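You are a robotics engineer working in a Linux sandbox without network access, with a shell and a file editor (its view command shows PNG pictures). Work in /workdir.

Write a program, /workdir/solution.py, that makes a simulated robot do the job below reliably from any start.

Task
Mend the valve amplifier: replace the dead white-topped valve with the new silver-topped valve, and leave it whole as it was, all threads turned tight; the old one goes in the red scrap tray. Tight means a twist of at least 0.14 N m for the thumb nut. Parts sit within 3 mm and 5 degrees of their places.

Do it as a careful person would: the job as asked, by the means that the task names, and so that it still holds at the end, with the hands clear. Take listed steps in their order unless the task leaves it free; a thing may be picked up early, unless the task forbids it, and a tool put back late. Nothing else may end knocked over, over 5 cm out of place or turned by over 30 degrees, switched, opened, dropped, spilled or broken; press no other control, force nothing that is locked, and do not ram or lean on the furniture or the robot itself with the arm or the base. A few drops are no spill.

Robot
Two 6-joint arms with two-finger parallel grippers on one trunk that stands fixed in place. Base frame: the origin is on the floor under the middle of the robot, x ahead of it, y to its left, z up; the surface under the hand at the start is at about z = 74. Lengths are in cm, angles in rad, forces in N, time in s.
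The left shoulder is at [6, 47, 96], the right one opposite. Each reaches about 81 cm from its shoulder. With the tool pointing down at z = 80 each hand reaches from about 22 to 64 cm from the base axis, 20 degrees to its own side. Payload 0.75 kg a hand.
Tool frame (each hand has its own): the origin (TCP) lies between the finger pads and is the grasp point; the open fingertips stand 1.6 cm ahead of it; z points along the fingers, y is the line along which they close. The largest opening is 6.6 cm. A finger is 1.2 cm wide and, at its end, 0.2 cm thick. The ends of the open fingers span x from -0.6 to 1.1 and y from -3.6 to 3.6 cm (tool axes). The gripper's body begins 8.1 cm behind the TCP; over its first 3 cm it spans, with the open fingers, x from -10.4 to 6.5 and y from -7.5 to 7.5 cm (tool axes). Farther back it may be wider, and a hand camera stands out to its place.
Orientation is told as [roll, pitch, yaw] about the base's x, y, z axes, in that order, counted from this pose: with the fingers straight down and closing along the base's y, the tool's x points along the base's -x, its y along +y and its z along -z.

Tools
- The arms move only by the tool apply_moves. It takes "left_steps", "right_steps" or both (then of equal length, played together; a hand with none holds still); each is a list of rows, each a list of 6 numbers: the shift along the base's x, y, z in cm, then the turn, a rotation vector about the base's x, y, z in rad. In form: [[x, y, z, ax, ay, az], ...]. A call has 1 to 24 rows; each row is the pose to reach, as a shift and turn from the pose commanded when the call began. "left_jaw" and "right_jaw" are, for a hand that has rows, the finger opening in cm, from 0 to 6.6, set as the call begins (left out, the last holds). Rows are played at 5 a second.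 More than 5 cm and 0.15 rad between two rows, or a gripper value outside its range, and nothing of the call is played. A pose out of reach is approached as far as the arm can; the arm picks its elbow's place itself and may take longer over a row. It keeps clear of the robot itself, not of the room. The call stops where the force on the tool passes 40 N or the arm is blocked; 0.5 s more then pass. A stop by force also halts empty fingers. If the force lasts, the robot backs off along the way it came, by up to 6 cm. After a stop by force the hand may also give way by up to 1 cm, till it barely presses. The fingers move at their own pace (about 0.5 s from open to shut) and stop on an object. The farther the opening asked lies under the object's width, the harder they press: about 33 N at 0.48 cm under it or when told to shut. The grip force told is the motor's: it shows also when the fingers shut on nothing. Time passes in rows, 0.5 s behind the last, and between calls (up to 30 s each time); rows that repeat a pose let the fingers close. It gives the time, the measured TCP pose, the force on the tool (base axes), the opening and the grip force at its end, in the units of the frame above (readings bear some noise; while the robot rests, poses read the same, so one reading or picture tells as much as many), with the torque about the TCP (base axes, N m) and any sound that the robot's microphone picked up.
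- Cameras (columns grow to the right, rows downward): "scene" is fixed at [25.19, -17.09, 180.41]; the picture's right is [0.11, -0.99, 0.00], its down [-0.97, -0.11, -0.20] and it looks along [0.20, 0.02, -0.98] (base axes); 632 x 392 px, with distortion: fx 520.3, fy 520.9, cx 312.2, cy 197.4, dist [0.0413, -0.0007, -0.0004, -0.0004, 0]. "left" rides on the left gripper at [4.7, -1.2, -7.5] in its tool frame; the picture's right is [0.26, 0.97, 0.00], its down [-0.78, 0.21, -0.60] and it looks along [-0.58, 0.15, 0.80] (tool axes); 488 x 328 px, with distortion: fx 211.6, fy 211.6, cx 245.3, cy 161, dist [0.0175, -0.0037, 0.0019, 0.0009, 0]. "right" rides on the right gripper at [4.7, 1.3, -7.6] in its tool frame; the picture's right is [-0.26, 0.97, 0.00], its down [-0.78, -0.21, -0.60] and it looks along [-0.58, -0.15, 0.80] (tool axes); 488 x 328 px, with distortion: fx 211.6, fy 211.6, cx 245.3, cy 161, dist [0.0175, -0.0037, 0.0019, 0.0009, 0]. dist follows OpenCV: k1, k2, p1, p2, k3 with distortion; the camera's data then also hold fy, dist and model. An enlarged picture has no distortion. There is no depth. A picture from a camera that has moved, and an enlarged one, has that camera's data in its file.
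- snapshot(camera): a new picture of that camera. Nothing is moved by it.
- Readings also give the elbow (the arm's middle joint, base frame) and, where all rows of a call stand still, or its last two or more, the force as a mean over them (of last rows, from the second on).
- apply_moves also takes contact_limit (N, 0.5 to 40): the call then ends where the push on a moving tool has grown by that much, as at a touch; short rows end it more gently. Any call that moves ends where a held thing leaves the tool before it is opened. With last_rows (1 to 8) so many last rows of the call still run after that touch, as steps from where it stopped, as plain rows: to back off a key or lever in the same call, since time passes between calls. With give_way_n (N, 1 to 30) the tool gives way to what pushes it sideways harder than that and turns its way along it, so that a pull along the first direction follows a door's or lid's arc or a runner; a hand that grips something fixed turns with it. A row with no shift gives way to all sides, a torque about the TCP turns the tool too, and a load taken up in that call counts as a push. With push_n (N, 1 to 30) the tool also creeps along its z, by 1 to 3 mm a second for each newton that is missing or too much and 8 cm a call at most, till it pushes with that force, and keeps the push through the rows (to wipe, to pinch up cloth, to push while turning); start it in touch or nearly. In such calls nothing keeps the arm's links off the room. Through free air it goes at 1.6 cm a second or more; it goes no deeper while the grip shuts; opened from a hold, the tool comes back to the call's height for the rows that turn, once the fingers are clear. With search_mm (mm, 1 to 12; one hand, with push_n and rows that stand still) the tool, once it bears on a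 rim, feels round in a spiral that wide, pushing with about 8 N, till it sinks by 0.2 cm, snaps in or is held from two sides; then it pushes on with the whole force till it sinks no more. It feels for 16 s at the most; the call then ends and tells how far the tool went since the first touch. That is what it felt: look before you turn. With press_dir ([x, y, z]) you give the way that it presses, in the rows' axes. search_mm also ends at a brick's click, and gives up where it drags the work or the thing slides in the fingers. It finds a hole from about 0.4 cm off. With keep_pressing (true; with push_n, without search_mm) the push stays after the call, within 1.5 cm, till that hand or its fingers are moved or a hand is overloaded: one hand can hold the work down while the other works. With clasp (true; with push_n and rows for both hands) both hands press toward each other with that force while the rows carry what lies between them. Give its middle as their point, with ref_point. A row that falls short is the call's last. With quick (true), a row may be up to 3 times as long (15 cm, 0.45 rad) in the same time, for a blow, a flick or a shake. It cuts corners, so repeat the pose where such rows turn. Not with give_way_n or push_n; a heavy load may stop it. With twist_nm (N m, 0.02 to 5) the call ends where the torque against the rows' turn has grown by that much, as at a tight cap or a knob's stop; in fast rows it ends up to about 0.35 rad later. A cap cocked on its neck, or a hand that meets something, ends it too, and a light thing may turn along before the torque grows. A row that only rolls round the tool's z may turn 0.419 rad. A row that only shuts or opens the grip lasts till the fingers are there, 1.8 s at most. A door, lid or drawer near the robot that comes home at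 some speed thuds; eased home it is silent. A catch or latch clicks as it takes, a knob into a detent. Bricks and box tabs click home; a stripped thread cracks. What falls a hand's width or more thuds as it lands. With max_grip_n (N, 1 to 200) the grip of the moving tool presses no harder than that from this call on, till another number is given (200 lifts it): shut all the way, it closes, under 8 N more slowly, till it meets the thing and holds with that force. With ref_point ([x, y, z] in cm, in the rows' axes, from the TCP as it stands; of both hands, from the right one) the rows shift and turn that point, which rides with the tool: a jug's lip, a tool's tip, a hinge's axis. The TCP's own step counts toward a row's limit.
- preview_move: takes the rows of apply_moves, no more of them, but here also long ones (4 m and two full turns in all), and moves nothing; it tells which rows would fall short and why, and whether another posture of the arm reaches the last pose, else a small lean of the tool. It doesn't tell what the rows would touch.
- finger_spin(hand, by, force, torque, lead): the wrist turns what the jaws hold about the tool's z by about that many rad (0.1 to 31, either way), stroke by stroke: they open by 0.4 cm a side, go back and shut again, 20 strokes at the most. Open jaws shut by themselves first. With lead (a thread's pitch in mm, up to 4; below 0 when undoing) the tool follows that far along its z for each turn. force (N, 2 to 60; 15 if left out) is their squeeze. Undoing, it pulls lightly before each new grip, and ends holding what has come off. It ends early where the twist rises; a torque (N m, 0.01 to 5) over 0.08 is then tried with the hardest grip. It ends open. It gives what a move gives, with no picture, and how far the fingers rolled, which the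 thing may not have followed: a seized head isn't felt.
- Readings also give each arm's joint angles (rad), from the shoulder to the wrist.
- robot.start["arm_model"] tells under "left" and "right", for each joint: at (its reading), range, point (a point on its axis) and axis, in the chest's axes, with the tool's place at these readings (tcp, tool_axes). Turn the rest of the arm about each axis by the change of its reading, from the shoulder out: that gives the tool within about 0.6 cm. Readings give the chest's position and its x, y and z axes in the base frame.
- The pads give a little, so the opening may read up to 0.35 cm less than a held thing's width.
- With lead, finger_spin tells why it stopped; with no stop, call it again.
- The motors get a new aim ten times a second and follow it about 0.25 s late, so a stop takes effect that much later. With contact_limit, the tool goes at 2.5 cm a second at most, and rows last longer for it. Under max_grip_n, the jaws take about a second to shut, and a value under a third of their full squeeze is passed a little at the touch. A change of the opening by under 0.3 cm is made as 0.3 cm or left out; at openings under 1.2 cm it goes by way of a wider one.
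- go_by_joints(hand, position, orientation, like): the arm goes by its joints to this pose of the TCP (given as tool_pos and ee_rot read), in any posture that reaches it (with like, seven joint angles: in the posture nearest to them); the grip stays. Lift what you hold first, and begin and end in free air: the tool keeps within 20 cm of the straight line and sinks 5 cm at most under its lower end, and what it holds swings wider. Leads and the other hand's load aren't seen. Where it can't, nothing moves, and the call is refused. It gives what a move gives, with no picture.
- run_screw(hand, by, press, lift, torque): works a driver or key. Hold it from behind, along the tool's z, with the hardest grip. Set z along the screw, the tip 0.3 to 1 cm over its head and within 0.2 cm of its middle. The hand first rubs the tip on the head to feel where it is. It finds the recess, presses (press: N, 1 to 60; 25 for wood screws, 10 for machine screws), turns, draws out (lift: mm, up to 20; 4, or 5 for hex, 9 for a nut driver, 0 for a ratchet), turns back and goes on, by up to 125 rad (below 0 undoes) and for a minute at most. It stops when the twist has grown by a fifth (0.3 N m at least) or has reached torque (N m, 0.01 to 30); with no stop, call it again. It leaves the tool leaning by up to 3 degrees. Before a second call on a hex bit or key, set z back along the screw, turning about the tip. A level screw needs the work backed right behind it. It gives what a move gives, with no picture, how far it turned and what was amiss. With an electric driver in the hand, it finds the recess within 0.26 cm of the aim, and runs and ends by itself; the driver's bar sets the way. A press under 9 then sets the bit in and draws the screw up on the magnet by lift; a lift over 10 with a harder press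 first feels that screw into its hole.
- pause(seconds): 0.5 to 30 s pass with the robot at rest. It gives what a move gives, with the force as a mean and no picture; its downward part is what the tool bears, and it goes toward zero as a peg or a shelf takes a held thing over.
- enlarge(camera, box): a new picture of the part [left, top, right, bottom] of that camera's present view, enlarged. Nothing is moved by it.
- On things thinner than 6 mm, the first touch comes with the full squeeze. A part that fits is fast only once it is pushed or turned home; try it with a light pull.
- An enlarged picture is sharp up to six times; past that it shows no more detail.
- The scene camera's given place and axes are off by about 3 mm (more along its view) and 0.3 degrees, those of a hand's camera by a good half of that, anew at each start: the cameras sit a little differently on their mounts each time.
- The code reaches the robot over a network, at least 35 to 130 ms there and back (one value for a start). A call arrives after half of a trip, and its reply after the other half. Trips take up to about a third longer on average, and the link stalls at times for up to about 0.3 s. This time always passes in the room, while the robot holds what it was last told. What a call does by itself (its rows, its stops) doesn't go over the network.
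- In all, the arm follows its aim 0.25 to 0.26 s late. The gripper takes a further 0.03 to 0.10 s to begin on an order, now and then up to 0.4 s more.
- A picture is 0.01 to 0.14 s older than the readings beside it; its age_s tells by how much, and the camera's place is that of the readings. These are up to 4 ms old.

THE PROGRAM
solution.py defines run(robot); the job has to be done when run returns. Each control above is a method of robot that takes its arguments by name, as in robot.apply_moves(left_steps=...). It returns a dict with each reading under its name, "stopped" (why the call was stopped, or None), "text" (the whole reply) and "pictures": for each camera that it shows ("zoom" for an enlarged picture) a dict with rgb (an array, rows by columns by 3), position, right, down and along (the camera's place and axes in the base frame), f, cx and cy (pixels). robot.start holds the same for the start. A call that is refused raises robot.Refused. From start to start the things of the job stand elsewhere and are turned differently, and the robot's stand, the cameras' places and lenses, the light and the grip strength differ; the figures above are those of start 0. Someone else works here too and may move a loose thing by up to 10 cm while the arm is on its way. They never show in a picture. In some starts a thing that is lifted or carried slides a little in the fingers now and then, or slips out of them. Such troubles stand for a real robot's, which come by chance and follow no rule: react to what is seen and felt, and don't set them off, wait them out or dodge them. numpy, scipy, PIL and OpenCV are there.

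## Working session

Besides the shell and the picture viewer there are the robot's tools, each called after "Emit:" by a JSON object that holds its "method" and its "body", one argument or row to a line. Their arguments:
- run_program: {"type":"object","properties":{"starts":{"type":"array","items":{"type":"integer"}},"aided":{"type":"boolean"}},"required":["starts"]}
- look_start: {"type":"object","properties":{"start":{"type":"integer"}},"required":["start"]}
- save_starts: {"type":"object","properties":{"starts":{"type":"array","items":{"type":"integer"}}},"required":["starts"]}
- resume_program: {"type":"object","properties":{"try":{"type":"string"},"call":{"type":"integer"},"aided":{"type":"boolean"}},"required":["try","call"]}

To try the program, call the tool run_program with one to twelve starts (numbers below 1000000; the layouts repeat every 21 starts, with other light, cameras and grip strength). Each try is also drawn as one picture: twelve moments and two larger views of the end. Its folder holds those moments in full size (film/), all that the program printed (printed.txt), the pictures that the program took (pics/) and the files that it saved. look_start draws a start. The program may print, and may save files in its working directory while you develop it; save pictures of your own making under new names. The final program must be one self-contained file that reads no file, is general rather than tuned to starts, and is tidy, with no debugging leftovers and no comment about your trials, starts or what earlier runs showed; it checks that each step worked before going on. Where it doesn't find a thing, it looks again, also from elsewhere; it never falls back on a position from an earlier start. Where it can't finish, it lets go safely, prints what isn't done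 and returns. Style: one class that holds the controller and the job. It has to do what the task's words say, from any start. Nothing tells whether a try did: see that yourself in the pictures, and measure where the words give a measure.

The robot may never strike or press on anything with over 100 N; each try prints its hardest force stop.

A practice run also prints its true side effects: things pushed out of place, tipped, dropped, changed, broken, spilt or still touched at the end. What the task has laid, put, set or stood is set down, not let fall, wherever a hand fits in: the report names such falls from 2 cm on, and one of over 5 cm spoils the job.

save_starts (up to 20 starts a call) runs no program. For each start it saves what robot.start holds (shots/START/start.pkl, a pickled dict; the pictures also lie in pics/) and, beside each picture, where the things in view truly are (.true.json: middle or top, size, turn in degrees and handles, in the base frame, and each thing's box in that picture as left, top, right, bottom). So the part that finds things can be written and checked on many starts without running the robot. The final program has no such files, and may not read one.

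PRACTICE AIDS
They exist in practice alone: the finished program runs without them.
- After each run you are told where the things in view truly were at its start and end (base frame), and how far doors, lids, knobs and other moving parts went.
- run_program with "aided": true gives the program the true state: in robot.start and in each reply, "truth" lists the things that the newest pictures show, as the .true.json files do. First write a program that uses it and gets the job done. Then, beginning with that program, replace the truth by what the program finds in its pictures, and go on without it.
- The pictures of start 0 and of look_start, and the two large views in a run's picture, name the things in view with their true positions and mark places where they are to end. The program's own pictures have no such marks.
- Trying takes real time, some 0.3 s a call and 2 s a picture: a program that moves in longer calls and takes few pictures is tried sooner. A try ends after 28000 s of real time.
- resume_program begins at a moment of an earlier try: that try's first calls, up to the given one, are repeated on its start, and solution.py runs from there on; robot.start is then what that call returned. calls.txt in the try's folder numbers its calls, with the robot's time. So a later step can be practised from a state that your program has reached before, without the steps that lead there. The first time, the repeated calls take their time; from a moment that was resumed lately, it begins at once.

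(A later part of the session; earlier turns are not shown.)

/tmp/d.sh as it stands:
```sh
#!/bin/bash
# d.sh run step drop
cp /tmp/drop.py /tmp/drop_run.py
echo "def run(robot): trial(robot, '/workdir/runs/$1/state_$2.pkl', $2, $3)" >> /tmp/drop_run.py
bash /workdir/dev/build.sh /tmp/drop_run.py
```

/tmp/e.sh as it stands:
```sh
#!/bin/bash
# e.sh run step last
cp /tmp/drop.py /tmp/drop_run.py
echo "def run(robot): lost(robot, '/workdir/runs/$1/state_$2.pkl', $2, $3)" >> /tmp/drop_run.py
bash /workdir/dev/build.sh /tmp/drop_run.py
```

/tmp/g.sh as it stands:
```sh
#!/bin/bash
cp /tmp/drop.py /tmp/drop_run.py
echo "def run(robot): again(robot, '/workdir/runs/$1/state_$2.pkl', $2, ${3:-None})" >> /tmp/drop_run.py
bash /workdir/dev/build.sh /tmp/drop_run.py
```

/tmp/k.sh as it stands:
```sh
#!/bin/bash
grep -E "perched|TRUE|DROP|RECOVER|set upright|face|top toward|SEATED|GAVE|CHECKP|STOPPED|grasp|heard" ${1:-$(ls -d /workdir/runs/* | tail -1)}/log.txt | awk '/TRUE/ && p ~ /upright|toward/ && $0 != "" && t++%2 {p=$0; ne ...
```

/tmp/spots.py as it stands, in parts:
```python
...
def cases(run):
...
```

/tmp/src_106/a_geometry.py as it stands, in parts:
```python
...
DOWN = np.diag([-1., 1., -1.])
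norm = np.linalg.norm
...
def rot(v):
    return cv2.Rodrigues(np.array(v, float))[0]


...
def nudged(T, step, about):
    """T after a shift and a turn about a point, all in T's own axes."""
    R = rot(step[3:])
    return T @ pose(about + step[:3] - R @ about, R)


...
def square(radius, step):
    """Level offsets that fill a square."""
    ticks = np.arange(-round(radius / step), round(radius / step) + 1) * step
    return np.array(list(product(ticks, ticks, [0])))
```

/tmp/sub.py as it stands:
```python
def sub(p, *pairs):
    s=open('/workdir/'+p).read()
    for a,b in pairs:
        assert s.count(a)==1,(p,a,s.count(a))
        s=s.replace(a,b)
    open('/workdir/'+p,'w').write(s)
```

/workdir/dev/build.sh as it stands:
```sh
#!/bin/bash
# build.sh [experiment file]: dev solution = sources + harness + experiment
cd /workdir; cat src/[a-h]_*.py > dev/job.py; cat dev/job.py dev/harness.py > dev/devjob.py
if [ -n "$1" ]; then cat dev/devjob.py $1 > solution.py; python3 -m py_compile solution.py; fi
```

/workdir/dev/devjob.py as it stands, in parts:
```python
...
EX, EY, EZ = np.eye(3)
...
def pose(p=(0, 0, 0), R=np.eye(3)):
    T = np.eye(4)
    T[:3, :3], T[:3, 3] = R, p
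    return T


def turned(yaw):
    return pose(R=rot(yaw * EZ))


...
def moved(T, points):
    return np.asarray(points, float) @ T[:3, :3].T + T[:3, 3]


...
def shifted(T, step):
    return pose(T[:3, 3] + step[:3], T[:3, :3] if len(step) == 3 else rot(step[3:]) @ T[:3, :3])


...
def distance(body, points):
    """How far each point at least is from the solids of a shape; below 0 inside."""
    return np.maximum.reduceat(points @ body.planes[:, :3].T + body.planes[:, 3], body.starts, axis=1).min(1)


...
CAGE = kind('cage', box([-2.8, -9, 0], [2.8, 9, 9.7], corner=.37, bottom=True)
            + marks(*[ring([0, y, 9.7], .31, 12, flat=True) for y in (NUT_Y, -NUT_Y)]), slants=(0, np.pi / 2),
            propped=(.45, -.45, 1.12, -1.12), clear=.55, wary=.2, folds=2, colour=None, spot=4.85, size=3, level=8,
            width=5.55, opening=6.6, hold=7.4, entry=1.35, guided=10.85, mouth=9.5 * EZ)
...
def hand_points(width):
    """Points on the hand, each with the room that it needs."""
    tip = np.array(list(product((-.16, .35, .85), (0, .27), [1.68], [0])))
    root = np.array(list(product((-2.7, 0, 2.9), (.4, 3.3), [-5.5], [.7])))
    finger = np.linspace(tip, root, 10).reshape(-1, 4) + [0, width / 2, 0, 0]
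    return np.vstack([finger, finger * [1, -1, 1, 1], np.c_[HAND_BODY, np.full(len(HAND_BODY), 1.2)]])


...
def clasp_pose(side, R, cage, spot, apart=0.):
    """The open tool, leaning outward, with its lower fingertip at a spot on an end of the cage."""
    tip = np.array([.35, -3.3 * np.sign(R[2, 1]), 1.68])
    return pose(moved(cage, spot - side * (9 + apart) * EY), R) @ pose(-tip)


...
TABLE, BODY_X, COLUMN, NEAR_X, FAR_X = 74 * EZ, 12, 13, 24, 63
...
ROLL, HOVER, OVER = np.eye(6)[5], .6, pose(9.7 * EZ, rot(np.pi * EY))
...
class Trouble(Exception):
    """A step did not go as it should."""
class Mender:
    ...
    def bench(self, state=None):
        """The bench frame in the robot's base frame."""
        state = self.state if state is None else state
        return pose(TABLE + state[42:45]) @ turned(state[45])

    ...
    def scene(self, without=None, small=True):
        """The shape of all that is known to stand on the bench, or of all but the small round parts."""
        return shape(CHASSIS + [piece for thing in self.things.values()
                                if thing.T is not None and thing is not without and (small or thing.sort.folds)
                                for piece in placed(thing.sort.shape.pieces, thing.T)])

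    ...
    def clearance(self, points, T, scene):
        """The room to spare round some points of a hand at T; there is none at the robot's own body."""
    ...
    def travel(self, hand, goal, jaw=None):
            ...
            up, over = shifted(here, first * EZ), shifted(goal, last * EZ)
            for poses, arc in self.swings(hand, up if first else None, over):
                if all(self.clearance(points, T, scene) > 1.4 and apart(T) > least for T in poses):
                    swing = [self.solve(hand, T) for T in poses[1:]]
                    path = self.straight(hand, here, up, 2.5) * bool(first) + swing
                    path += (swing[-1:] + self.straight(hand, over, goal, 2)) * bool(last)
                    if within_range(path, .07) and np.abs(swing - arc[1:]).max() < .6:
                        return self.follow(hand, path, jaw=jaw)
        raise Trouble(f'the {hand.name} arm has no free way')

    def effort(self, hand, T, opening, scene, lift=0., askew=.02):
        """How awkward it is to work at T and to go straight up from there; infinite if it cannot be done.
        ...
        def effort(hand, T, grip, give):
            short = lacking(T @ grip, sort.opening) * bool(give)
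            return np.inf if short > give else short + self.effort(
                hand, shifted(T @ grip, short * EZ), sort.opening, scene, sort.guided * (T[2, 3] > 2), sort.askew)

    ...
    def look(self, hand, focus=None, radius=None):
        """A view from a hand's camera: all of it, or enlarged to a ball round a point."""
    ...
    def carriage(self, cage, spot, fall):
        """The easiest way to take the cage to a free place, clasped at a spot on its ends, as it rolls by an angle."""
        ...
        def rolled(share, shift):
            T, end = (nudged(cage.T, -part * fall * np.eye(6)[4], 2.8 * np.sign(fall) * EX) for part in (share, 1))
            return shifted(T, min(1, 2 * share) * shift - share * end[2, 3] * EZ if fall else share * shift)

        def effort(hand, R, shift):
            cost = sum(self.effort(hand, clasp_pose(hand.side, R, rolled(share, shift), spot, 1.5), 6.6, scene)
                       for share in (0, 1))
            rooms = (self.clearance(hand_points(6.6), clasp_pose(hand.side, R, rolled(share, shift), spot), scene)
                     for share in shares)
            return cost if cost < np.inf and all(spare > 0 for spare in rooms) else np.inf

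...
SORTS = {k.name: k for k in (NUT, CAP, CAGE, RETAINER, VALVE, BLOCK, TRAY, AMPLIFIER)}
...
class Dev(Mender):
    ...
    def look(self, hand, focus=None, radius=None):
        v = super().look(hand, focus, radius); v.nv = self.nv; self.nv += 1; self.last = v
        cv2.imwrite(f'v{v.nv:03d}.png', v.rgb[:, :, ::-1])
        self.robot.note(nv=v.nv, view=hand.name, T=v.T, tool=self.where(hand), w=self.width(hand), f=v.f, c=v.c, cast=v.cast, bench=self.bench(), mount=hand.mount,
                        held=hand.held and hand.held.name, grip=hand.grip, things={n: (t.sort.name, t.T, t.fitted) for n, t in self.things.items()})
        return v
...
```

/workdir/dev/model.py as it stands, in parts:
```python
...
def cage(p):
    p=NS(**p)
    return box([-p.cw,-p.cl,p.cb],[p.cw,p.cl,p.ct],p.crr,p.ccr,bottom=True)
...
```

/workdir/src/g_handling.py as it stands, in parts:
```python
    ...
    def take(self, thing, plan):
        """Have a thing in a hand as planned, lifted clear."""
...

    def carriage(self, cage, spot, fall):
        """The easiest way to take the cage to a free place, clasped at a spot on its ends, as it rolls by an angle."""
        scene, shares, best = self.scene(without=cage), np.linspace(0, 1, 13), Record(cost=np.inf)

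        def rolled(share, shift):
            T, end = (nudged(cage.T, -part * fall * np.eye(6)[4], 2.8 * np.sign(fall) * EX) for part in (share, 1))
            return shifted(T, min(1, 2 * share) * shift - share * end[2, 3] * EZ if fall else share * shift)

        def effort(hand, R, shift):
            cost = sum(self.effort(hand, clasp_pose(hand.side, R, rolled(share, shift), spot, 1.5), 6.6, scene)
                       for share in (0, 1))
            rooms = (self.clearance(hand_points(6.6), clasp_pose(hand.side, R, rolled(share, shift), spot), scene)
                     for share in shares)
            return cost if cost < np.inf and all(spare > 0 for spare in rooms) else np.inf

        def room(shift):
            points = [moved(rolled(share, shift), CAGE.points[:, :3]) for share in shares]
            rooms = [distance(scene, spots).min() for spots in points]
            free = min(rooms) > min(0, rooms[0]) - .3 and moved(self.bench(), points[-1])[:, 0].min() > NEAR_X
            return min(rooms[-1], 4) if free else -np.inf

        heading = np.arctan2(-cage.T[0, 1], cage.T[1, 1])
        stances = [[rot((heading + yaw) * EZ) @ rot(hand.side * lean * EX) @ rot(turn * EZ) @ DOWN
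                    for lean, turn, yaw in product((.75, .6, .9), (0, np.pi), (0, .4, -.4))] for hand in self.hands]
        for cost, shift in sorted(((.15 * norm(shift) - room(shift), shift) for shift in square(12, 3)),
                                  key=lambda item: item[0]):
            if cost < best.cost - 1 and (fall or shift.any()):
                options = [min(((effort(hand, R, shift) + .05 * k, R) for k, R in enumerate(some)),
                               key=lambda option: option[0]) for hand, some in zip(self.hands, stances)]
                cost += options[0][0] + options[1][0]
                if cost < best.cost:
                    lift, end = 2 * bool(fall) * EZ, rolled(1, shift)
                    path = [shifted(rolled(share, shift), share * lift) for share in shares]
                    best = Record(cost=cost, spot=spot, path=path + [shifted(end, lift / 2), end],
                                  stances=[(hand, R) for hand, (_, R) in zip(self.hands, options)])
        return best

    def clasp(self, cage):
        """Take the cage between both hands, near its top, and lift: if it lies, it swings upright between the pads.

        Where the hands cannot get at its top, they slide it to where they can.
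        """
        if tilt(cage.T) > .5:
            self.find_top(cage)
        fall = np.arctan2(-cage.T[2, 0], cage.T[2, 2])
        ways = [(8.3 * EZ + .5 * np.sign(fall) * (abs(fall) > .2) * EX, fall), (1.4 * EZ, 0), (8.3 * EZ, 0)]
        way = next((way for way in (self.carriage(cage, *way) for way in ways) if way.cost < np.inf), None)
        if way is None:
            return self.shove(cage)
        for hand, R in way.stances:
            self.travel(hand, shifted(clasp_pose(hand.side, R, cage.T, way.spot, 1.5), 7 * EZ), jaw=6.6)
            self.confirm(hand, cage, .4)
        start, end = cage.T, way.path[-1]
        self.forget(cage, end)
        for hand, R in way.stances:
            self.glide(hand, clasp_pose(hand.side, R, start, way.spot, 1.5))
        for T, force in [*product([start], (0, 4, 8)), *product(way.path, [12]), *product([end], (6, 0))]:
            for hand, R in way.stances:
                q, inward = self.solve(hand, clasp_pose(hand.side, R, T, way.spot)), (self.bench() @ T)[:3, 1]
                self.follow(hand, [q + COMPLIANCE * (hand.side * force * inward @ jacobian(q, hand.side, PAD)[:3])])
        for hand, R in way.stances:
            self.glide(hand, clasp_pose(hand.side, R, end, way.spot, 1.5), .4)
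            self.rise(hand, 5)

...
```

```bash
cd /workdir; cat > /tmp/ed.py <<'E'
exec(open('/tmp/sub.py').read())
sub('src/g_handling.py',
("""            cost = sum(self.effort(hand, clasp_pose(hand.side, R, rolled(share, shift), spot, 1.5), 6.6, scene)
""", """            cost = sum(self.effort(hand, clasp_pose(hand.side, R, rolled(share, shift), spot, 1.5), 6.6, scene, 3)
"""))
sub('src/e_control.py',
("""        raise Trouble(f'the {hand.name} arm has no free way')
""", """        hand.balked.append(goal)
        raise Trouble(f'the {hand.name} arm has no free way')
"""))
E
python3 /tmp/ed.py; bash dev/build.sh; nproc; cat > /tmp/fm.py <<'E'
import os; os.chdir('/tmp'); os.environ['OMP_NUM_THREADS'] = '1'
exec(open('/workdir/dev/devjob.py').read())
if len(sys.argv) > 1: exec(open(sys.argv[1]).read())
def load(p):
    m = Mender.__new__(Mender); m.__dict__.update(pickle.load(open(p, 'rb')))
    for t in m.things.values(): t.sort = SORTS[t.sort.name]; t.__dict__.setdefault('unrest', .04)
    for h in m.hands: h.balked = []
    return m
ms = [load('/workdir/runs/052_start159/state_4.pkl'), load('/workdir/runs/057_start164/state_14.pkl')]
rng = np.random.default_rng(1); cases = []
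while len(cases) < 40:
    m = ms[len(cases) % 2]; x, y, yaw, flip = rng.uniform(-23, -12), rng.normal(0, 4), rng.normal(0, 22), rng.integers(2)
    T = turned(np.radians(yaw)) @ CAGE.rests[1] @ (OVER if flip else pose()); T = shifted(T, ([x, y, 0] - moved(T, CAGE.middle)) * [1, 1, 0])
    P = moved(T, CAGE.points[:, :3])
    if distance(m.scene(without=m.things['cage']), P).min() > .1 and moved(m.bench(), P)[:, 0].min() > 17.6: cases.append((len(cases) % 2, x, y, yaw, T))
def one(case):
    k, x, y, yaw, T = case; m = ms[k]; c = m.things['cage']; c.T = T; out = ''; t = time.time()
    for it in range(3):
        fall = np.arctan2(-c.T[2, 0], c.T[2, 2])
        for name, way in zip('Rbt', [(8.3 * EZ + .5 * np.sign(fall) * EX, fall), (1.4 * EZ, 0), (8.3 * EZ, 0)]):
            w = m.carriage(c, *way)
            if w.cost < np.inf: break
        else: out += 'X'; break
        out += name; c.T = w.path[-1]
        if name == 'R': break
    return f'{k} {x:5.1f} {y:5.1f} {yaw:4.0f} {"in " if T[0, 2] > 0 else "out"} {out:3s} {time.time() - t:2.0f}s'
import multiprocessing as mp
with mp.get_context('fork').Pool(os.cpu_count()) as p: r = p.map(one, cases, 1)
for i in range(0, 40, 3): print(' | '.join(r[i:i + 3]))
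print('ok', sum('R' in s for s in r))
E
timeout 570 python3 /tmp/fm.py
```

```text
2
0 -17.4   3.3    7 out R    1s | 1 -19.6   1.8  -12 out bR   8s | 0 -18.5   1.5    6 out R    1s
1 -17.1  -2.9   -4 out R    1s | 0 -19.7   2.4    1 in  R    1s | 1 -20.8  -1.0    0 in  R    1s
0 -15.0  -0.7   -9 out R    1s | 1 -14.5   8.2   14 out R    1s | 0 -15.9  -4.9  -15 in  R    1s
1 -20.1  -3.8   -2 out R    1s | 0 -14.7  -2.0   13 out R    1s | 1 -15.5   1.3  -18 out R    1s
0 -13.8   0.8  -10 out R    1s | 1 -17.7  -1.2  -18 out bR   8s | 0 -13.9  -0.4  -10 in  R    1s
1 -14.5  -6.5  -26 in  X    2s | 0 -19.5   1.9   19 in  R    1s | 1 -18.6  -0.4   -6 out R    1s
0 -21.8  -0.6    1 in  R    1s | 1 -15.0   1.3  -14 out R    1s | 0 -16.0   2.7   27 out X    5s
1 -17.0  -3.5  -33 in  X    2s | 0 -20.2  -2.8    3 in  R    1s | 1 -14.6   3.4    1 in  R    1s
0 -18.4   1.9  -23 in  R    1s | 1 -16.5   6.1  -34 out bR   5s | 0 -16.7   2.1   -9 in  R    1s
1 -14.3  -0.7  -19 in  R    1s | 0 -15.4   0.0  -25 out bR   6s | 1 -17.6   5.8   -1 out R    1s
0 -14.4  -1.7   -5 out R    1s | 1 -17.2   1.1  -26 in  R    1s | 0 -19.8  -4.2  -20 in  R    1s
1 -18.7   6.5  -26 out bR   8s | 0 -12.3  -0.0   20 in  bbR  3s | 1 -17.3  -2.5    5 out R    1s
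0 -20.8   7.9    5 out bR   7s | 1 -19.0  -0.5   -2 in  R    1s | 0 -17.5   0.7  -37 in  X    2s
1 -20.7   2.0    4 in  R    1s
ok 36
```

```bash
cd /workdir; cat > /tmp/v1.py <<'E'
import inspect, textwrap
src = open('/workdir/src/g_handling.py').read()
a = src.index('    def carriage'); b = src.index('    def clasp(')
s = textwrap.dedent(src[a:b]).replace('product((.75, .6, .9), (0, np.pi), (0, .4, -.4))', 'product((.75, .6, .9), (0, np.pi), (0, .4, -.4, .8, -.8))')
exec(s); Mender.carriage = carriage
E
sed -i 's/rng.normal(0, 22)/rng.choice([-1, 1]) * rng.uniform(20, 50)/' /tmp/fm.py; timeout 280 python3 /tmp/fm.py; timeout 290 python3 /tmp/fm.py /tmp/v1.py
```

```text
0 -17.4   3.3  -48 in  X    1s | 1 -19.6   1.8  -32 out X    4s | 0 -17.0   1.2   36 out X    2s
1 -19.4  -0.7  -34 in  X    2s | 0 -14.5   8.2   21 out R    1s | 1 -17.2  -6.6  -39 in  X    1s
0 -17.4   0.4   24 out X    6s | 1 -14.0   3.6   26 out R    0s | 0 -14.2  -2.0  -46 in  X    1s
1 -18.4   3.0   40 in  X    1s | 0 -16.0   0.1  -40 out X    2s | 1 -18.3   3.4  -44 out X    3s
0 -14.6   3.4   31 in  X    1s | 1 -18.4   1.9   38 in  X    1s | 0 -13.8  -6.1   33 in  X    1s
1 -19.0  -4.0  -29 in  X    4s | 0 -14.5   1.1   38 out X    2s | 1 -17.6   5.8  -35 in  R    1s
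0 -14.4  -1.7   36 out X    3s | 1 -13.7  -3.6   27 in  bbb  3s | 0 -13.7   0.6   39 out X    2s
1 -15.4  -0.9   32 in  tbb  8s | 0 -17.5   0.7  -49 in  X    1s | 1 -19.9  -4.7   26 in  R    1s
0 -16.1  -6.2   21 out bR   7s | 1 -18.1   3.8   24 in  R    1s | 0 -19.8  -2.7   22 in  R    1s
1 -16.3  -1.0   40 in  X    1s | 0 -16.7  -1.8  -25 out bR   5s | 1 -17.4  -1.2   28 out bR   6s
0 -17.1  -4.6   49 out X    2s | 1 -14.2  -1.6   48 out X    2s | 0 -16.4   0.4   29 in  R    1s
1 -18.8   1.0  -26 in  R    1s | 0 -18.4  -3.5   29 out X   11s | 1 -12.4   0.2   24 in  bbR  3s
0 -18.7   3.6  -33 out X    6s | 1 -16.2   2.5   44 out X    2s | 0 -12.9   1.9   25 out R    2s
1 -12.6   4.0   22 out R    1s
ok 14
0 -17.4   3.3  -48 in  X    2s | 1 -19.6   1.8  -32 out X    6s | 0 -17.0   1.2   36 out X    3s
1 -19.4  -0.7  -34 in  R    2s | 0 -14.5   8.2   21 out R    1s | 1 -17.2  -6.6  -39 in  X    2s
0 -17.4   0.4   24 out bR   9s | 1 -14.0   3.6   26 out R    1s | 0 -14.2  -2.0  -46 in  X    1s
1 -18.4   3.0   40 in  R    1s | 0 -16.0   0.1  -40 out X    3s | 1 -18.3   3.4  -44 out X    5s
0 -14.6   3.4   31 in  X    1s | 1 -18.4   1.9   38 in  R    1s | 0 -13.8  -6.1   33 in  R    1s
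1 -19.0  -4.0  -29 in  R    1s | 0 -14.5   1.1   38 out X    3s | 1 -17.6   5.8  -35 in  R    1s
0 -14.4  -1.7   36 out X    6s | 1 -13.7  -3.6   27 in  bbb  4s | 0 -13.7   0.6   39 out X    3s
1 -15.4  -0.9   32 in  R    1s | 0 -17.5   0.7  -49 in  X    1s | 1 -19.9  -4.7   26 in  R    1s
0 -16.1  -6.2   21 out R    1s | 1 -18.1   3.8   24 in  R    1s | 0 -19.8  -2.7   22 in  R    1s
1 -16.3  -1.0   40 in  R    1s | 0 -16.7  -1.8  -25 out R    2s | 1 -17.4  -1.2   28 out bR  10s
0 -17.1  -4.6   49 out X    3s | 1 -14.2  -1.6   48 out X    2s | 0 -16.4   0.4   29 in  R    1s
1 -18.8   1.0  -26 in  R    2s | 0 -18.4  -3.5   29 out bR  12s | 1 -12.4   0.2   24 in  bbR  4s
0 -18.7   3.6  -33 out bR   6s | 1 -16.2   2.5   44 out X    3s | 0 -12.9   1.9   25 out R    1s
1 -12.6   4.0   22 out R    1s
ok 24
```

```bash
cd /workdir; cat src/a_geometry.py; cp -r src /tmp/src_115
```

```text
"""Mend the valve amplifier.

The amplifier is taken apart from the top (thumb nuts, cage, caps, retainer), the dead valve is laid in
the scrap tray, the new valve is stood up in the wooden block and plugged in, and all is put back.

The arms are soft and read their pose some degrees wrong, so edge models of the parts are fitted to the
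hand cameras' pictures: the amplifier tells where a hand truly is, and a held part how it sits in the
fingers. Lengths are in cm, angles in rad, forces in N; poses are 4 x 4 matrices.
"""
from contextlib import suppress
from functools import lru_cache
from itertools import product, takewhile
from types import SimpleNamespace as Record

import cv2
import numpy as np
from scipy.spatial import ConvexHull
from scipy.spatial.transform import Rotation

# ---------------------------------------------------------------------------------------------- geometry

EX, EY, EZ = np.eye(3)
DOWN = np.diag([-1., 1., -1.])
norm = np.linalg.norm


def unit(v):
    return v / np.maximum(norm(v, axis=-1, keepdims=True), 1e-9)


def rot(v):
    return cv2.Rodrigues(np.array(v, float))[0]


def rvec(R):
    return Rotation.from_matrix(R).as_rotvec()


def wrapped(angle, period=2 * np.pi):
    return (angle + period / 2) % period - period / 2


def pose(p=(0, 0, 0), R=np.eye(3)):
    T = np.eye(4)
    T[:3, :3], T[:3, 3] = R, p
    return T


def turned(yaw):
    return pose(R=rot(yaw * EZ))


def inv(T):
    return pose(-T[:3, :3].T @ T[:3, 3], T[:3, :3].T)


def moved(T, points):
    return np.asarray(points, float) @ T[:3, :3].T + T[:3, 3]


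def gap(goal, T):
    """Shift and rotation vector, in the outer axes, that take T to goal."""
    return np.r_[goal[:3, 3] - T[:3, 3], rvec(goal[:3, :3] @ T[:3, :3].T)]


def shifted(T, step):
    return pose(T[:3, 3] + step[:3], T[:3, :3] if len(step) == 3 else rot(step[3:]) @ T[:3, :3])


def nudged(T, step, about):
    """T after a shift and a turn about a point, all in T's own axes."""
    R = rot(step[3:])
    return T @ pose(about + step[:3] - R @ about, R)


def offset(T, origin, about):
    """The step by which nudged takes origin to T."""
    D = inv(origin) @ T
    return np.r_[moved(D, about) - about, rvec(D[:3, :3])]


def tilt(T):
    return np.arccos(np.clip(T[2, 2], -1, 1))


def headings(count):
    return np.arange(count) * 2 * np.pi / count


def square(radius, step):
    """Level offsets that fill a square."""
    ticks = np.arange(-round(radius / step), round(radius / step) + 1) * step
    return np.array(list(product(ticks, ticks, [0])))
```

```bash
cd /workdir; cat > /tmp/ed.py <<'E'
p = '/workdir/src/g_handling.py'; s = open(p).read()
a = s.index('    def carriage'); b = s.index('    def clasp(')
s = s[:a] + '''    def carriage(self, cage, spot, fall):
        """The easiest way to take the cage to a free place, clasped at a spot on its ends, as it rolls by an angle."""
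        scene, best = self.scene(without=cage), Record(cost=np.inf)
        heading, shares = np.arctan2(-cage.T[0, 1], cage.T[1, 1]), np.linspace(0, 1, 13)
        rolled = [nudged(cage.T, -share * fall * np.eye(6)[4], 2.8 * np.sign(fall) * EX) for share in shares]
        lift, pace, drop = (2 * EZ, 2, rolled[-1][2, 3] * EZ) if fall else (0 * EZ, 1, 0 * EZ)

        def carried(step):
            return [shifted(shifted(T, min(1, pace * share) * step), -share * drop) for share, T in zip(shares, rolled)]

        def room(path):
            points = [moved(T, CAGE.points[:, :3]) for T in path]
            rooms = [distance(scene, spots).min() for spots in points]
            free = min(rooms) > min(0, rooms[0]) - .3 and moved(self.bench(), points[-1])[:, 0].min() > NEAR_X
            return min(rooms[-1], 4) if free else -np.inf

        def effort(hand, R, T):
            return self.effort(hand, clasp_pose(hand.side, R, T, spot, 1.5), 6.6, scene, 3)

        def stances(hand):
            for yaw, lean, flip in product((0, .4, -.4, .8, -.8), (.75, .6, .9), (0, np.pi)):
                R = rot((heading + yaw) * EZ) @ rot(hand.side * lean * EX) @ rot(flip * EZ) @ DOWN
                yield effort(hand, R, cage.T) + abs(yaw) + 2 * abs(lean - .75), yaw, R

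        def stance(hand, path, turn):
            for cost, yaw, R in starts[hand.name]:
                cost += effort(hand, R, path[-1]) + abs(yaw - turn) if abs(yaw - turn) < .9 else np.inf
                rooms = (self.clearance(hand_points(6.6), clasp_pose(hand.side, R, T, spot), scene) for T in path)
                if cost < np.inf and all(spare > 0 for spare in rooms):
                    yield cost, R

        starts = {hand.name: [start for start in stances(hand) if start[0] < np.inf] for hand in self.hands}
        steps = [np.r_[shift, 0, 0, -share * heading] for shift in square(12, 3) for share in (1, .5, 0)
                 if fall or shift.any()]
        for cost, step in ranked((.15 * norm(step[:3]) + 6 * abs(heading + step[5]) - room(carried(step)), step)
                                 for step in steps):
            if cost < best.cost - 1:
                path = carried(step)
                options = [ranked([*stance(hand, path, step[5]), (np.inf, None)])[0] for hand in self.hands]
                cost += options[0][0] + options[1][0]
                if cost < best.cost:
                    lifted = [shifted(T, share * lift) for share, T in zip(shares, path)]
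                    best = Record(cost=cost, spot=spot, path=lifted + [shifted(path[-1], lift / 2), path[-1]],
                                  stances=[(hand, R) for hand, (_, R) in zip(self.hands, options)])
        return best

''' + s[b:]
open(p, 'w').write(s)
exec(open('/tmp/sub.py').read())
sub('src/a_geometry.py', ('''def headings(count):''', '''def ranked(options):
    """Options that begin with their cost, the cheapest first."""
    return sorted(options, key=lambda option: option[0])


def headings(count):'''))
E
python3 /tmp/ed.py; bash dev/build.sh; grep -n "key=lambda [a-z]*: [a-z]*\[0\]" src/*.py | cut -c1-160;  timeout 570 python3 /tmp/fm.py
```

```text
src/a_geometry.py:88:    return sorted(options, key=lambda option: option[0])
src/e_control.py:284:        holder, goals = self.holder(thing), sorted(goals, key=lambda goal: goal[0])
src/e_control.py:288:        for so_far, hand, grip in sorted(takes, key=lambda take: take[0]):
src/g_handling.py:209:        for _, hand, flip, T in sorted(looks, key=lambda look: look[0])[:4]:
0 -17.4   3.3  -48 in  X   11s | 1 -19.6   1.8  -32 out bR  12s | 0 -17.0   1.2   36 out bR  10s
1 -19.4  -0.7  -34 in  R    3s | 0 -14.5   8.2   21 out R    1s | 1 -17.2  -6.6  -39 in  X    7s
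0 -17.4   0.4   24 out bR  15s | 1 -14.0   3.6   26 out R    2s | 0 -14.2  -2.0  -46 in  X    3s
1 -18.4   3.0   40 in  R    2s | 0 -16.0   0.1  -40 out bR   8s | 1 -18.3   3.4  -44 out X   18s
0 -14.6   3.4   31 in  R    2s | 1 -18.4   1.9   38 in  R    2s | 0 -13.8  -6.1   33 in  R    1s
1 -19.0  -4.0  -29 in  R    2s | 0 -14.5   1.1   38 out X   14s | 1 -17.6   5.8  -35 in  R    5s
0 -14.4  -1.7   36 out bR  12s | 1 -13.7  -3.6   27 in  R    3s | 0 -13.7   0.6   39 out X   14s
1 -15.4  -0.9   32 in  R    3s | 0 -17.5   0.7  -49 in  X    6s | 1 -19.9  -4.7   26 in  R    2s
0 -16.1  -6.2   21 out R    3s | 1 -18.1   3.8   24 in  R    3s | 0 -19.8  -2.7   22 in  R    2s
1 -16.3  -1.0   40 in  R    3s | 0 -16.7  -1.8  -25 out R    2s | 1 -17.4  -1.2   28 out bR  22s
0 -17.1  -4.6   49 out X   19s | 1 -14.2  -1.6   48 out X   16s | 0 -16.4   0.4   29 in  R    2s
1 -18.8   1.0  -26 in  R    3s | 0 -18.4  -3.5   29 out bR  19s | 1 -12.4   0.2   24 in  R    3s
0 -18.7   3.6  -33 out bR  12s | 1 -16.2   2.5   44 out X   13s | 0 -12.9   1.9   25 out R    1s
1 -12.6   4.0   22 out R    1s
ok 30
```

```bash
cd /workdir; cat > /tmp/ed.py <<'E'
exec(open('/tmp/sub.py').read())
sub('src/e_control.py', ('sorted(goals, key=lambda goal: goal[0])', 'ranked(goals)'), ('sorted(takes, key=lambda take: take[0])', 'ranked(takes)'))
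sub('src/g_handling.py', ('sorted(looks, key=lambda look: look[0])', 'ranked(looks)'))
E
python3 /tmp/ed.py; grep -n "sorted(" src/*.py | cut -c1-170; wc -l runs/113_start159/calls.txt; sed -n 258,268p runs/113_start159/calls.txt; head -3 runs/113_start159/calls.txt;  bash /tmp/e.sh 052_start159 4 "(-8,0,15)"
```

```text
src/a_geometry.py:88:    return sorted(options, key=lambda option: option[0])
src/d_vision.py:231:        starts = [T for _, T in sorted(rated, key=lambda item: -item[0])]
src/e_control.py:240:        for first, last in sorted(product(*rises), key=lambda rise: norm(rise) + care * max(heights + rise)):
src/g_handling.py:171:        for (cost, yaw, far), (more, stance), hand in product(sorted(self.pushes(thing, scene)), stances, self.hands):
363 runs/113_start159/calls.txt
258 400.9 s apply_moves
259 402.4 s apply_moves
260 404.6 s apply_moves
261 406.2 s apply_moves
262 407.4 s apply_moves
263 407.4 s enlarge
264 409.0 s apply_moves
265 409.0 s enlarge
266 409.6 s enlarge
267 411.4 s enlarge
268 413.3 s enlarge
1 0.8 s go_by_joints
2 3.0 s apply_moves
3 3.0 s enlarge
```

Emit:
{"method": "resume_program", "body": {
  "try": "113_start159",
  "call": 264,
  "aided": true
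}}

```text
start 159: the program ran to its end; ended at 525 s after 97 calls; force stops 0; side effects: none; picture: runs/115_start159/film.png
truly, at the start (base frame, cm): valve cage middle [45.7, -5.0, 82.6], turned -90.0 degrees; silver-topped valve middle [32.3, 1.4, 75.5], turned -62.0 degrees; thumb nut middle [45.7, 2.8, 88.2], turned -90.0 degrees; thumb nut middle [45.7, -12.8, 88.2], turned -90.0 degrees; dead white-topped valve middle [45.7, -7.4, 81.1], turned -90.0 degrees; amp scrap top [46.0, 18.2, 74.4], turned -90.0 degrees; red scrap tray middle [46.0, 18.2, 75.4], turned -90.0 degrees; amplifier chassis middle [48.0, -5.0, 81.3], turned -90.0 degrees
truly, at the end (base frame, cm): valve retainer middle [45.7, -5.0, 85.1], turned -90.0 degrees; valve cage middle [28.6, -3.2, 78.9], turned -90.0 degrees; silver-topped valve middle [45.7, -2.6, 81.1], turned -90.0 degrees; silver-topped valve middle [45.5, -27.1, 79.1], turned -24.0 degrees; push-on cap middle [45.7, 0.6, 86.1], turned -90.0 degrees; push-on cap middle [45.7, -10.6, 86.1], turned -90.0 degrees; thumb nut middle [34.6, 10.6, 74.7], turned -63.0 degrees; thumb nut middle [34.3, -26.3, 74.7], turned -134.0 degrees; dead white-topped valve middle [45.7, -7.4, 81.1], turned -90.0 degrees; amp scrap top [46.0, 18.2, 74.4], turned -90.0 degrees; amplifier chassis middle [47.9, -5.0, 81.3], turned -90.0 degrees; red scrap tray middle [46.0, 18.2, 75.4], turned -90.0 degrees; pickup cover middle [51.5, 51.5, 74.9], turned -90.0 degrees; amplifier leaflet middle [72.7, -2.4, 87.3], turned -74.0 degrees; cream coil middle [47.5, 64.0, 74.6], turned -86.0 degrees
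```

```bash
cd /workdir; bash /tmp/k.sh
```

```text
[434s c263] set upright [-14.13   0.65   2.8 ] [0.91 0.41 0.  ]
[434s c263] TRUE [(array([-13.84,   0.31,   3.04]), -66.0, 90, [74.0, 79.6])]
  v511 face n57 mean 107 mod 0.563
[439s c266] top toward [-0.92 -0.4  -0.  ]
[497s c321] TRUE [(array([-12.32,   0.34,   5.02]), -92.0, 0, [74.0, 83.8])]
[514s c332] grasp cage 5.56 [-1.8 -3.9  1.1]
[524s c344] CHECKPOINT 5
[524s c345] TRUE [(array([-16.71,   1.45,   5.03]), -90.0, 0, [74.0, 83.8])]
```

```bash
cd /workdir; bash /tmp/e.sh 107_start237 14 "(-18,0,10)"
```

```text
(no output)
```

Emit:
{"method": "resume_program", "body": {
  "try": "106_start237",
  "call": 765,
  "aided": true
}}

```text
start 237: the program ran to its end; ended at 1217 s after 178 calls; force stops 0; side effects: none; picture: runs/116_start237/film.png
truly, at the start (base frame, cm): valve cage middle [45.7, -5.0, 82.6], turned -90.0 degrees; silver-topped valve middle [45.7, -2.6, 81.1], turned -90.0 degrees; silver-topped valve middle [61.4, -30.6, 75.5], turned 145.0 degrees; thumb nut middle [45.7, 2.8, 88.2], turned -90.0 degrees; thumb nut middle [45.7, -12.8, 88.2], turned -90.0 degrees; dead white-topped valve middle [45.7, -7.4, 81.1], turned -90.0 degrees; amp scrap top [46.0, 18.2, 74.4], turned -90.0 degrees; red scrap tray middle [46.0, 18.2, 75.4], turned -90.0 degrees; amplifier chassis middle [48.0, -5.0, 81.3], turned -90.0 degrees
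truly, at the end (base frame, cm): valve cage middle [45.6, -5.0, 82.6], turned -90.0 degrees; push-on cap middle [45.7, 0.6, 86.1], turned -95.0 degrees; thumb nut middle [34.3, 10.7, 74.7], turned -59.0 degrees; dead white-topped valve middle [45.7, 17.9, 75.9], turned -178.0 degrees; amp scrap top [46.4, 18.2, 74.4], turned -90.0 degrees; amplifier chassis middle [47.9, -5.0, 81.3], turned -90.0 degrees; red scrap tray middle [46.4, 18.2, 75.4], turned -90.0 degrees; amplifier leaflet middle [81.6, 1.2, 87.3], turned -88.0 degrees; pickup cover middle [51.5, 51.5, 74.9], turned -90.0 degrees; cream coil middle [47.5, 64.0, 74.6], turned -86.0 degrees
```

```bash
cd /workdir; bash /tmp/k.sh; bash /tmp/g.sh 099_start224 14
```

```text
[1007s c578] set upright [-22.59  -9.25   2.8 ] [ 1.   -0.09  0.  ]
[1007s c578] TRUE [(array([-22.43,  -9.05,   2.83]), -95.0, 90, [74.0, 79.6])]
  v506 face n64 mean 56 mod 0.477
[1017s c582] top toward [-1.    0.09 -0.  ]
[1081s c637] TRUE [(array([-13.7 ,  -0.87,   2.79]), -86.0, 90, [74.0, 79.6])]
[1084s c640] set upright [-13.86  -1.01   2.8 ] [1.   0.07 0.  ]
[1084s c640] TRUE [(array([-13.73,  -0.86,   2.79]), -86.0, 90, [74.0, 79.6])]
  v515 face n59 mean 104 mod 0.561
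[1097s c644] top toward [-1.   -0.07 -0.  ]
[1159s c698] TRUE [(array([-12.11,  -0.37,   4.95]), -88.0, 0, [74.0, 83.8])]
[1181s c714] grasp cage 5.54 [2.9 5.  0.4]
[1215s c747] CHECKPOINT 15
[1215s c748] TRUE [(array([-0.04,  0.12,  8.68]), -90.0, 0, [77.7, 87.5])]
```

Emit:
{"method": "resume_program", "body": {
  "try": "098_start224",
  "call": 544,
  "aided": true
}}

```text
start 224: the program ran to its end; ended at 879 s after 121 calls; force stops 0; side effects: none; picture: runs/117_start224/film.png
truly, at the start (base frame, cm): valve cage middle [45.7, -5.0, 82.6], turned -90.0 degrees; silver-topped valve middle [57.2, -26.0, 75.5], turned -81.0 degrees; thumb nut middle [45.7, 2.8, 88.2], turned -90.0 degrees; thumb nut middle [45.7, -12.8, 88.2], turned -90.0 degrees; amp scrap top [46.0, 18.2, 74.4], turned -90.0 degrees; red scrap tray middle [46.0, 18.2, 75.4], turned -90.0 degrees; amplifier chassis middle [48.0, -5.0, 81.3], turned -90.0 degrees
truly, at the end (base frame, cm): valve retainer middle [45.7, -5.0, 85.1], turned -90.0 degrees; valve cage middle [45.7, -5.0, 82.6], turned -90.0 degrees; silver-topped valve middle [45.7, -2.6, 81.1], turned -90.0 degrees; push-on cap middle [45.7, 0.6, 86.1], turned -91.0 degrees; thumb nut middle [34.5, 10.6, 74.7], turned -67.0 degrees; dead white-topped valve middle [45.5, 18.1, 75.9], turned -177.0 degrees; amp scrap top [46.0, 18.2, 74.4], turned -90.0 degrees; amplifier chassis middle [47.9, -5.0, 81.3], turned -90.0 degrees; red scrap tray middle [46.0, 18.2, 75.4], turned -90.0 degrees; amplifier leaflet middle [77.3, -14.1, 87.3], turned -87.0 degrees; pickup cover middle [51.5, 51.5, 74.9], turned -90.0 degrees; cream coil middle [47.5, 64.0, 74.6], turned -86.0 degrees
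Trouble: the cage is not where it was.
```

```bash
cd /workdir; bash /tmp/k.sh; bash /tmp/d.sh 057_start164 14 -4.5
```

```text
[740s c527] RECOVER <run_path>.Trouble: the cage is not where it was
[766s c542] set upright [-24.28  -1.21   4.85] [0. 0. 1.]
[766s c542] TRUE [(array([-24.46,  -1.29,   4.8 ]), -88.0, 0, [74.0, 83.8])]
[826s c596] TRUE [(array([-18.36,  -1.48,   4.97]), -89.0, 0, [74.0, 83.8])]
[846s c610] grasp cage 5.54 [-0.6 -0.7  0.1]
[878s c643] CHECKPOINT 15
[878s c644] TRUE [(array([-0.18, -0.31,  8.67]), -90.0, 0, [77.7, 87.5])]
```

Emit:
{"method": "resume_program", "body": {
  "try": "057_start164",
  "call": 484,
  "aided": true
}}

```text
start 164: the program ran to its end; ended at 855 s after 182 calls; force stops 0; side effects: none; picture: runs/118_start164/film.png
truly, at the start (base frame, cm): valve cage middle [45.7, -15.0, 82.6], turned -90.0 degrees; silver-topped valve middle [45.7, -12.6, 81.1], turned -90.0 degrees; silver-topped valve middle [54.9, -38.3, 75.5], turned 155.0 degrees; thumb nut middle [45.7, -7.2, 88.2], turned -90.0 degrees; thumb nut middle [45.7, -22.8, 88.2], turned -90.0 degrees; dead white-topped valve middle [45.7, -17.4, 81.1], turned -90.0 degrees; amp scrap top [46.0, 8.2, 74.4], turned -90.0 degrees; red scrap tray middle [46.0, 8.2, 75.4], turned -90.0 degrees; amplifier chassis middle [47.9, -15.0, 81.3], turned -90.0 degrees
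truly, at the end (base frame, cm): valve cage middle [45.6, -14.9, 82.6], turned -90.0 degrees; silver-topped valve middle [45.7, -17.4, 81.1], turned -1.0 degrees; thumb nut middle [34.3, -30.6, 74.7], turned 173.0 degrees; dead white-topped valve middle [45.5, 8.0, 75.9], turned 179.0 degrees; amp scrap top [46.0, 8.2, 74.4], turned -90.0 degrees; amplifier chassis middle [47.9, -15.0, 81.3], turned -90.0 degrees; red scrap tray middle [46.0, 8.2, 75.4], turned -90.0 degrees; amplifier leaflet middle [71.8, -2.6, 87.3], turned -75.0 degrees; pickup cover middle [51.5, 41.5, 74.9], turned -90.0 degrees; cream coil middle [47.5, 54.0, 74.6], turned -86.0 degrees; black coil middle [54.0, 54.0, 74.6], turned -93.0 degrees
Trouble: dropped.
Trouble: the cage is not where it was.
```

```bash
cd /workdir; bash /tmp/k.sh
```

```text
[643s c494] grasp cage 5.56 [-1.3 -2.3  0.8]
[648s c497] DROP at [-4.64  0.09 15.11]
     heard: thud call 14
[649s c499] TRUE [(array([-15.97,   1.58,   2.9 ]), -76.0, 90, [74.0, 79.6])]
[649s c499] RECOVER <run_path>.Trouble: dropped
[678s c516] SEATED cage [0.   0.   4.74]
[694s c531] grasp cage 3.52 [-4.6 -3.2  0.8]
[694s c531] RECOVER <run_path>.Trouble: the cage is not where it was
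[723s c551] set upright [-15.48   1.14   2.8 ] [0.97 0.24 0.  ]
[723s c551] TRUE [(array([-16.24,   1.75,   2.92]), -76.0, 90, [74.0, 79.6])]
  v534 face n63 mean 111 mod 0.634
[729s c554] top toward [-0.97 -0.24 -0.  ]
[787s c608] TRUE [(array([-14.08,   3.42,   5.11]), -89.0, 0, [74.0, 83.8])]
[822s c632] grasp cage 5.56 [-4.5 -7.1  0.4]
[854s c665] CHECKPOINT 15
[854s c666] TRUE [(array([-0.34,  0.34,  8.75]), -90.0, 0, [77.7, 87.5])]
```

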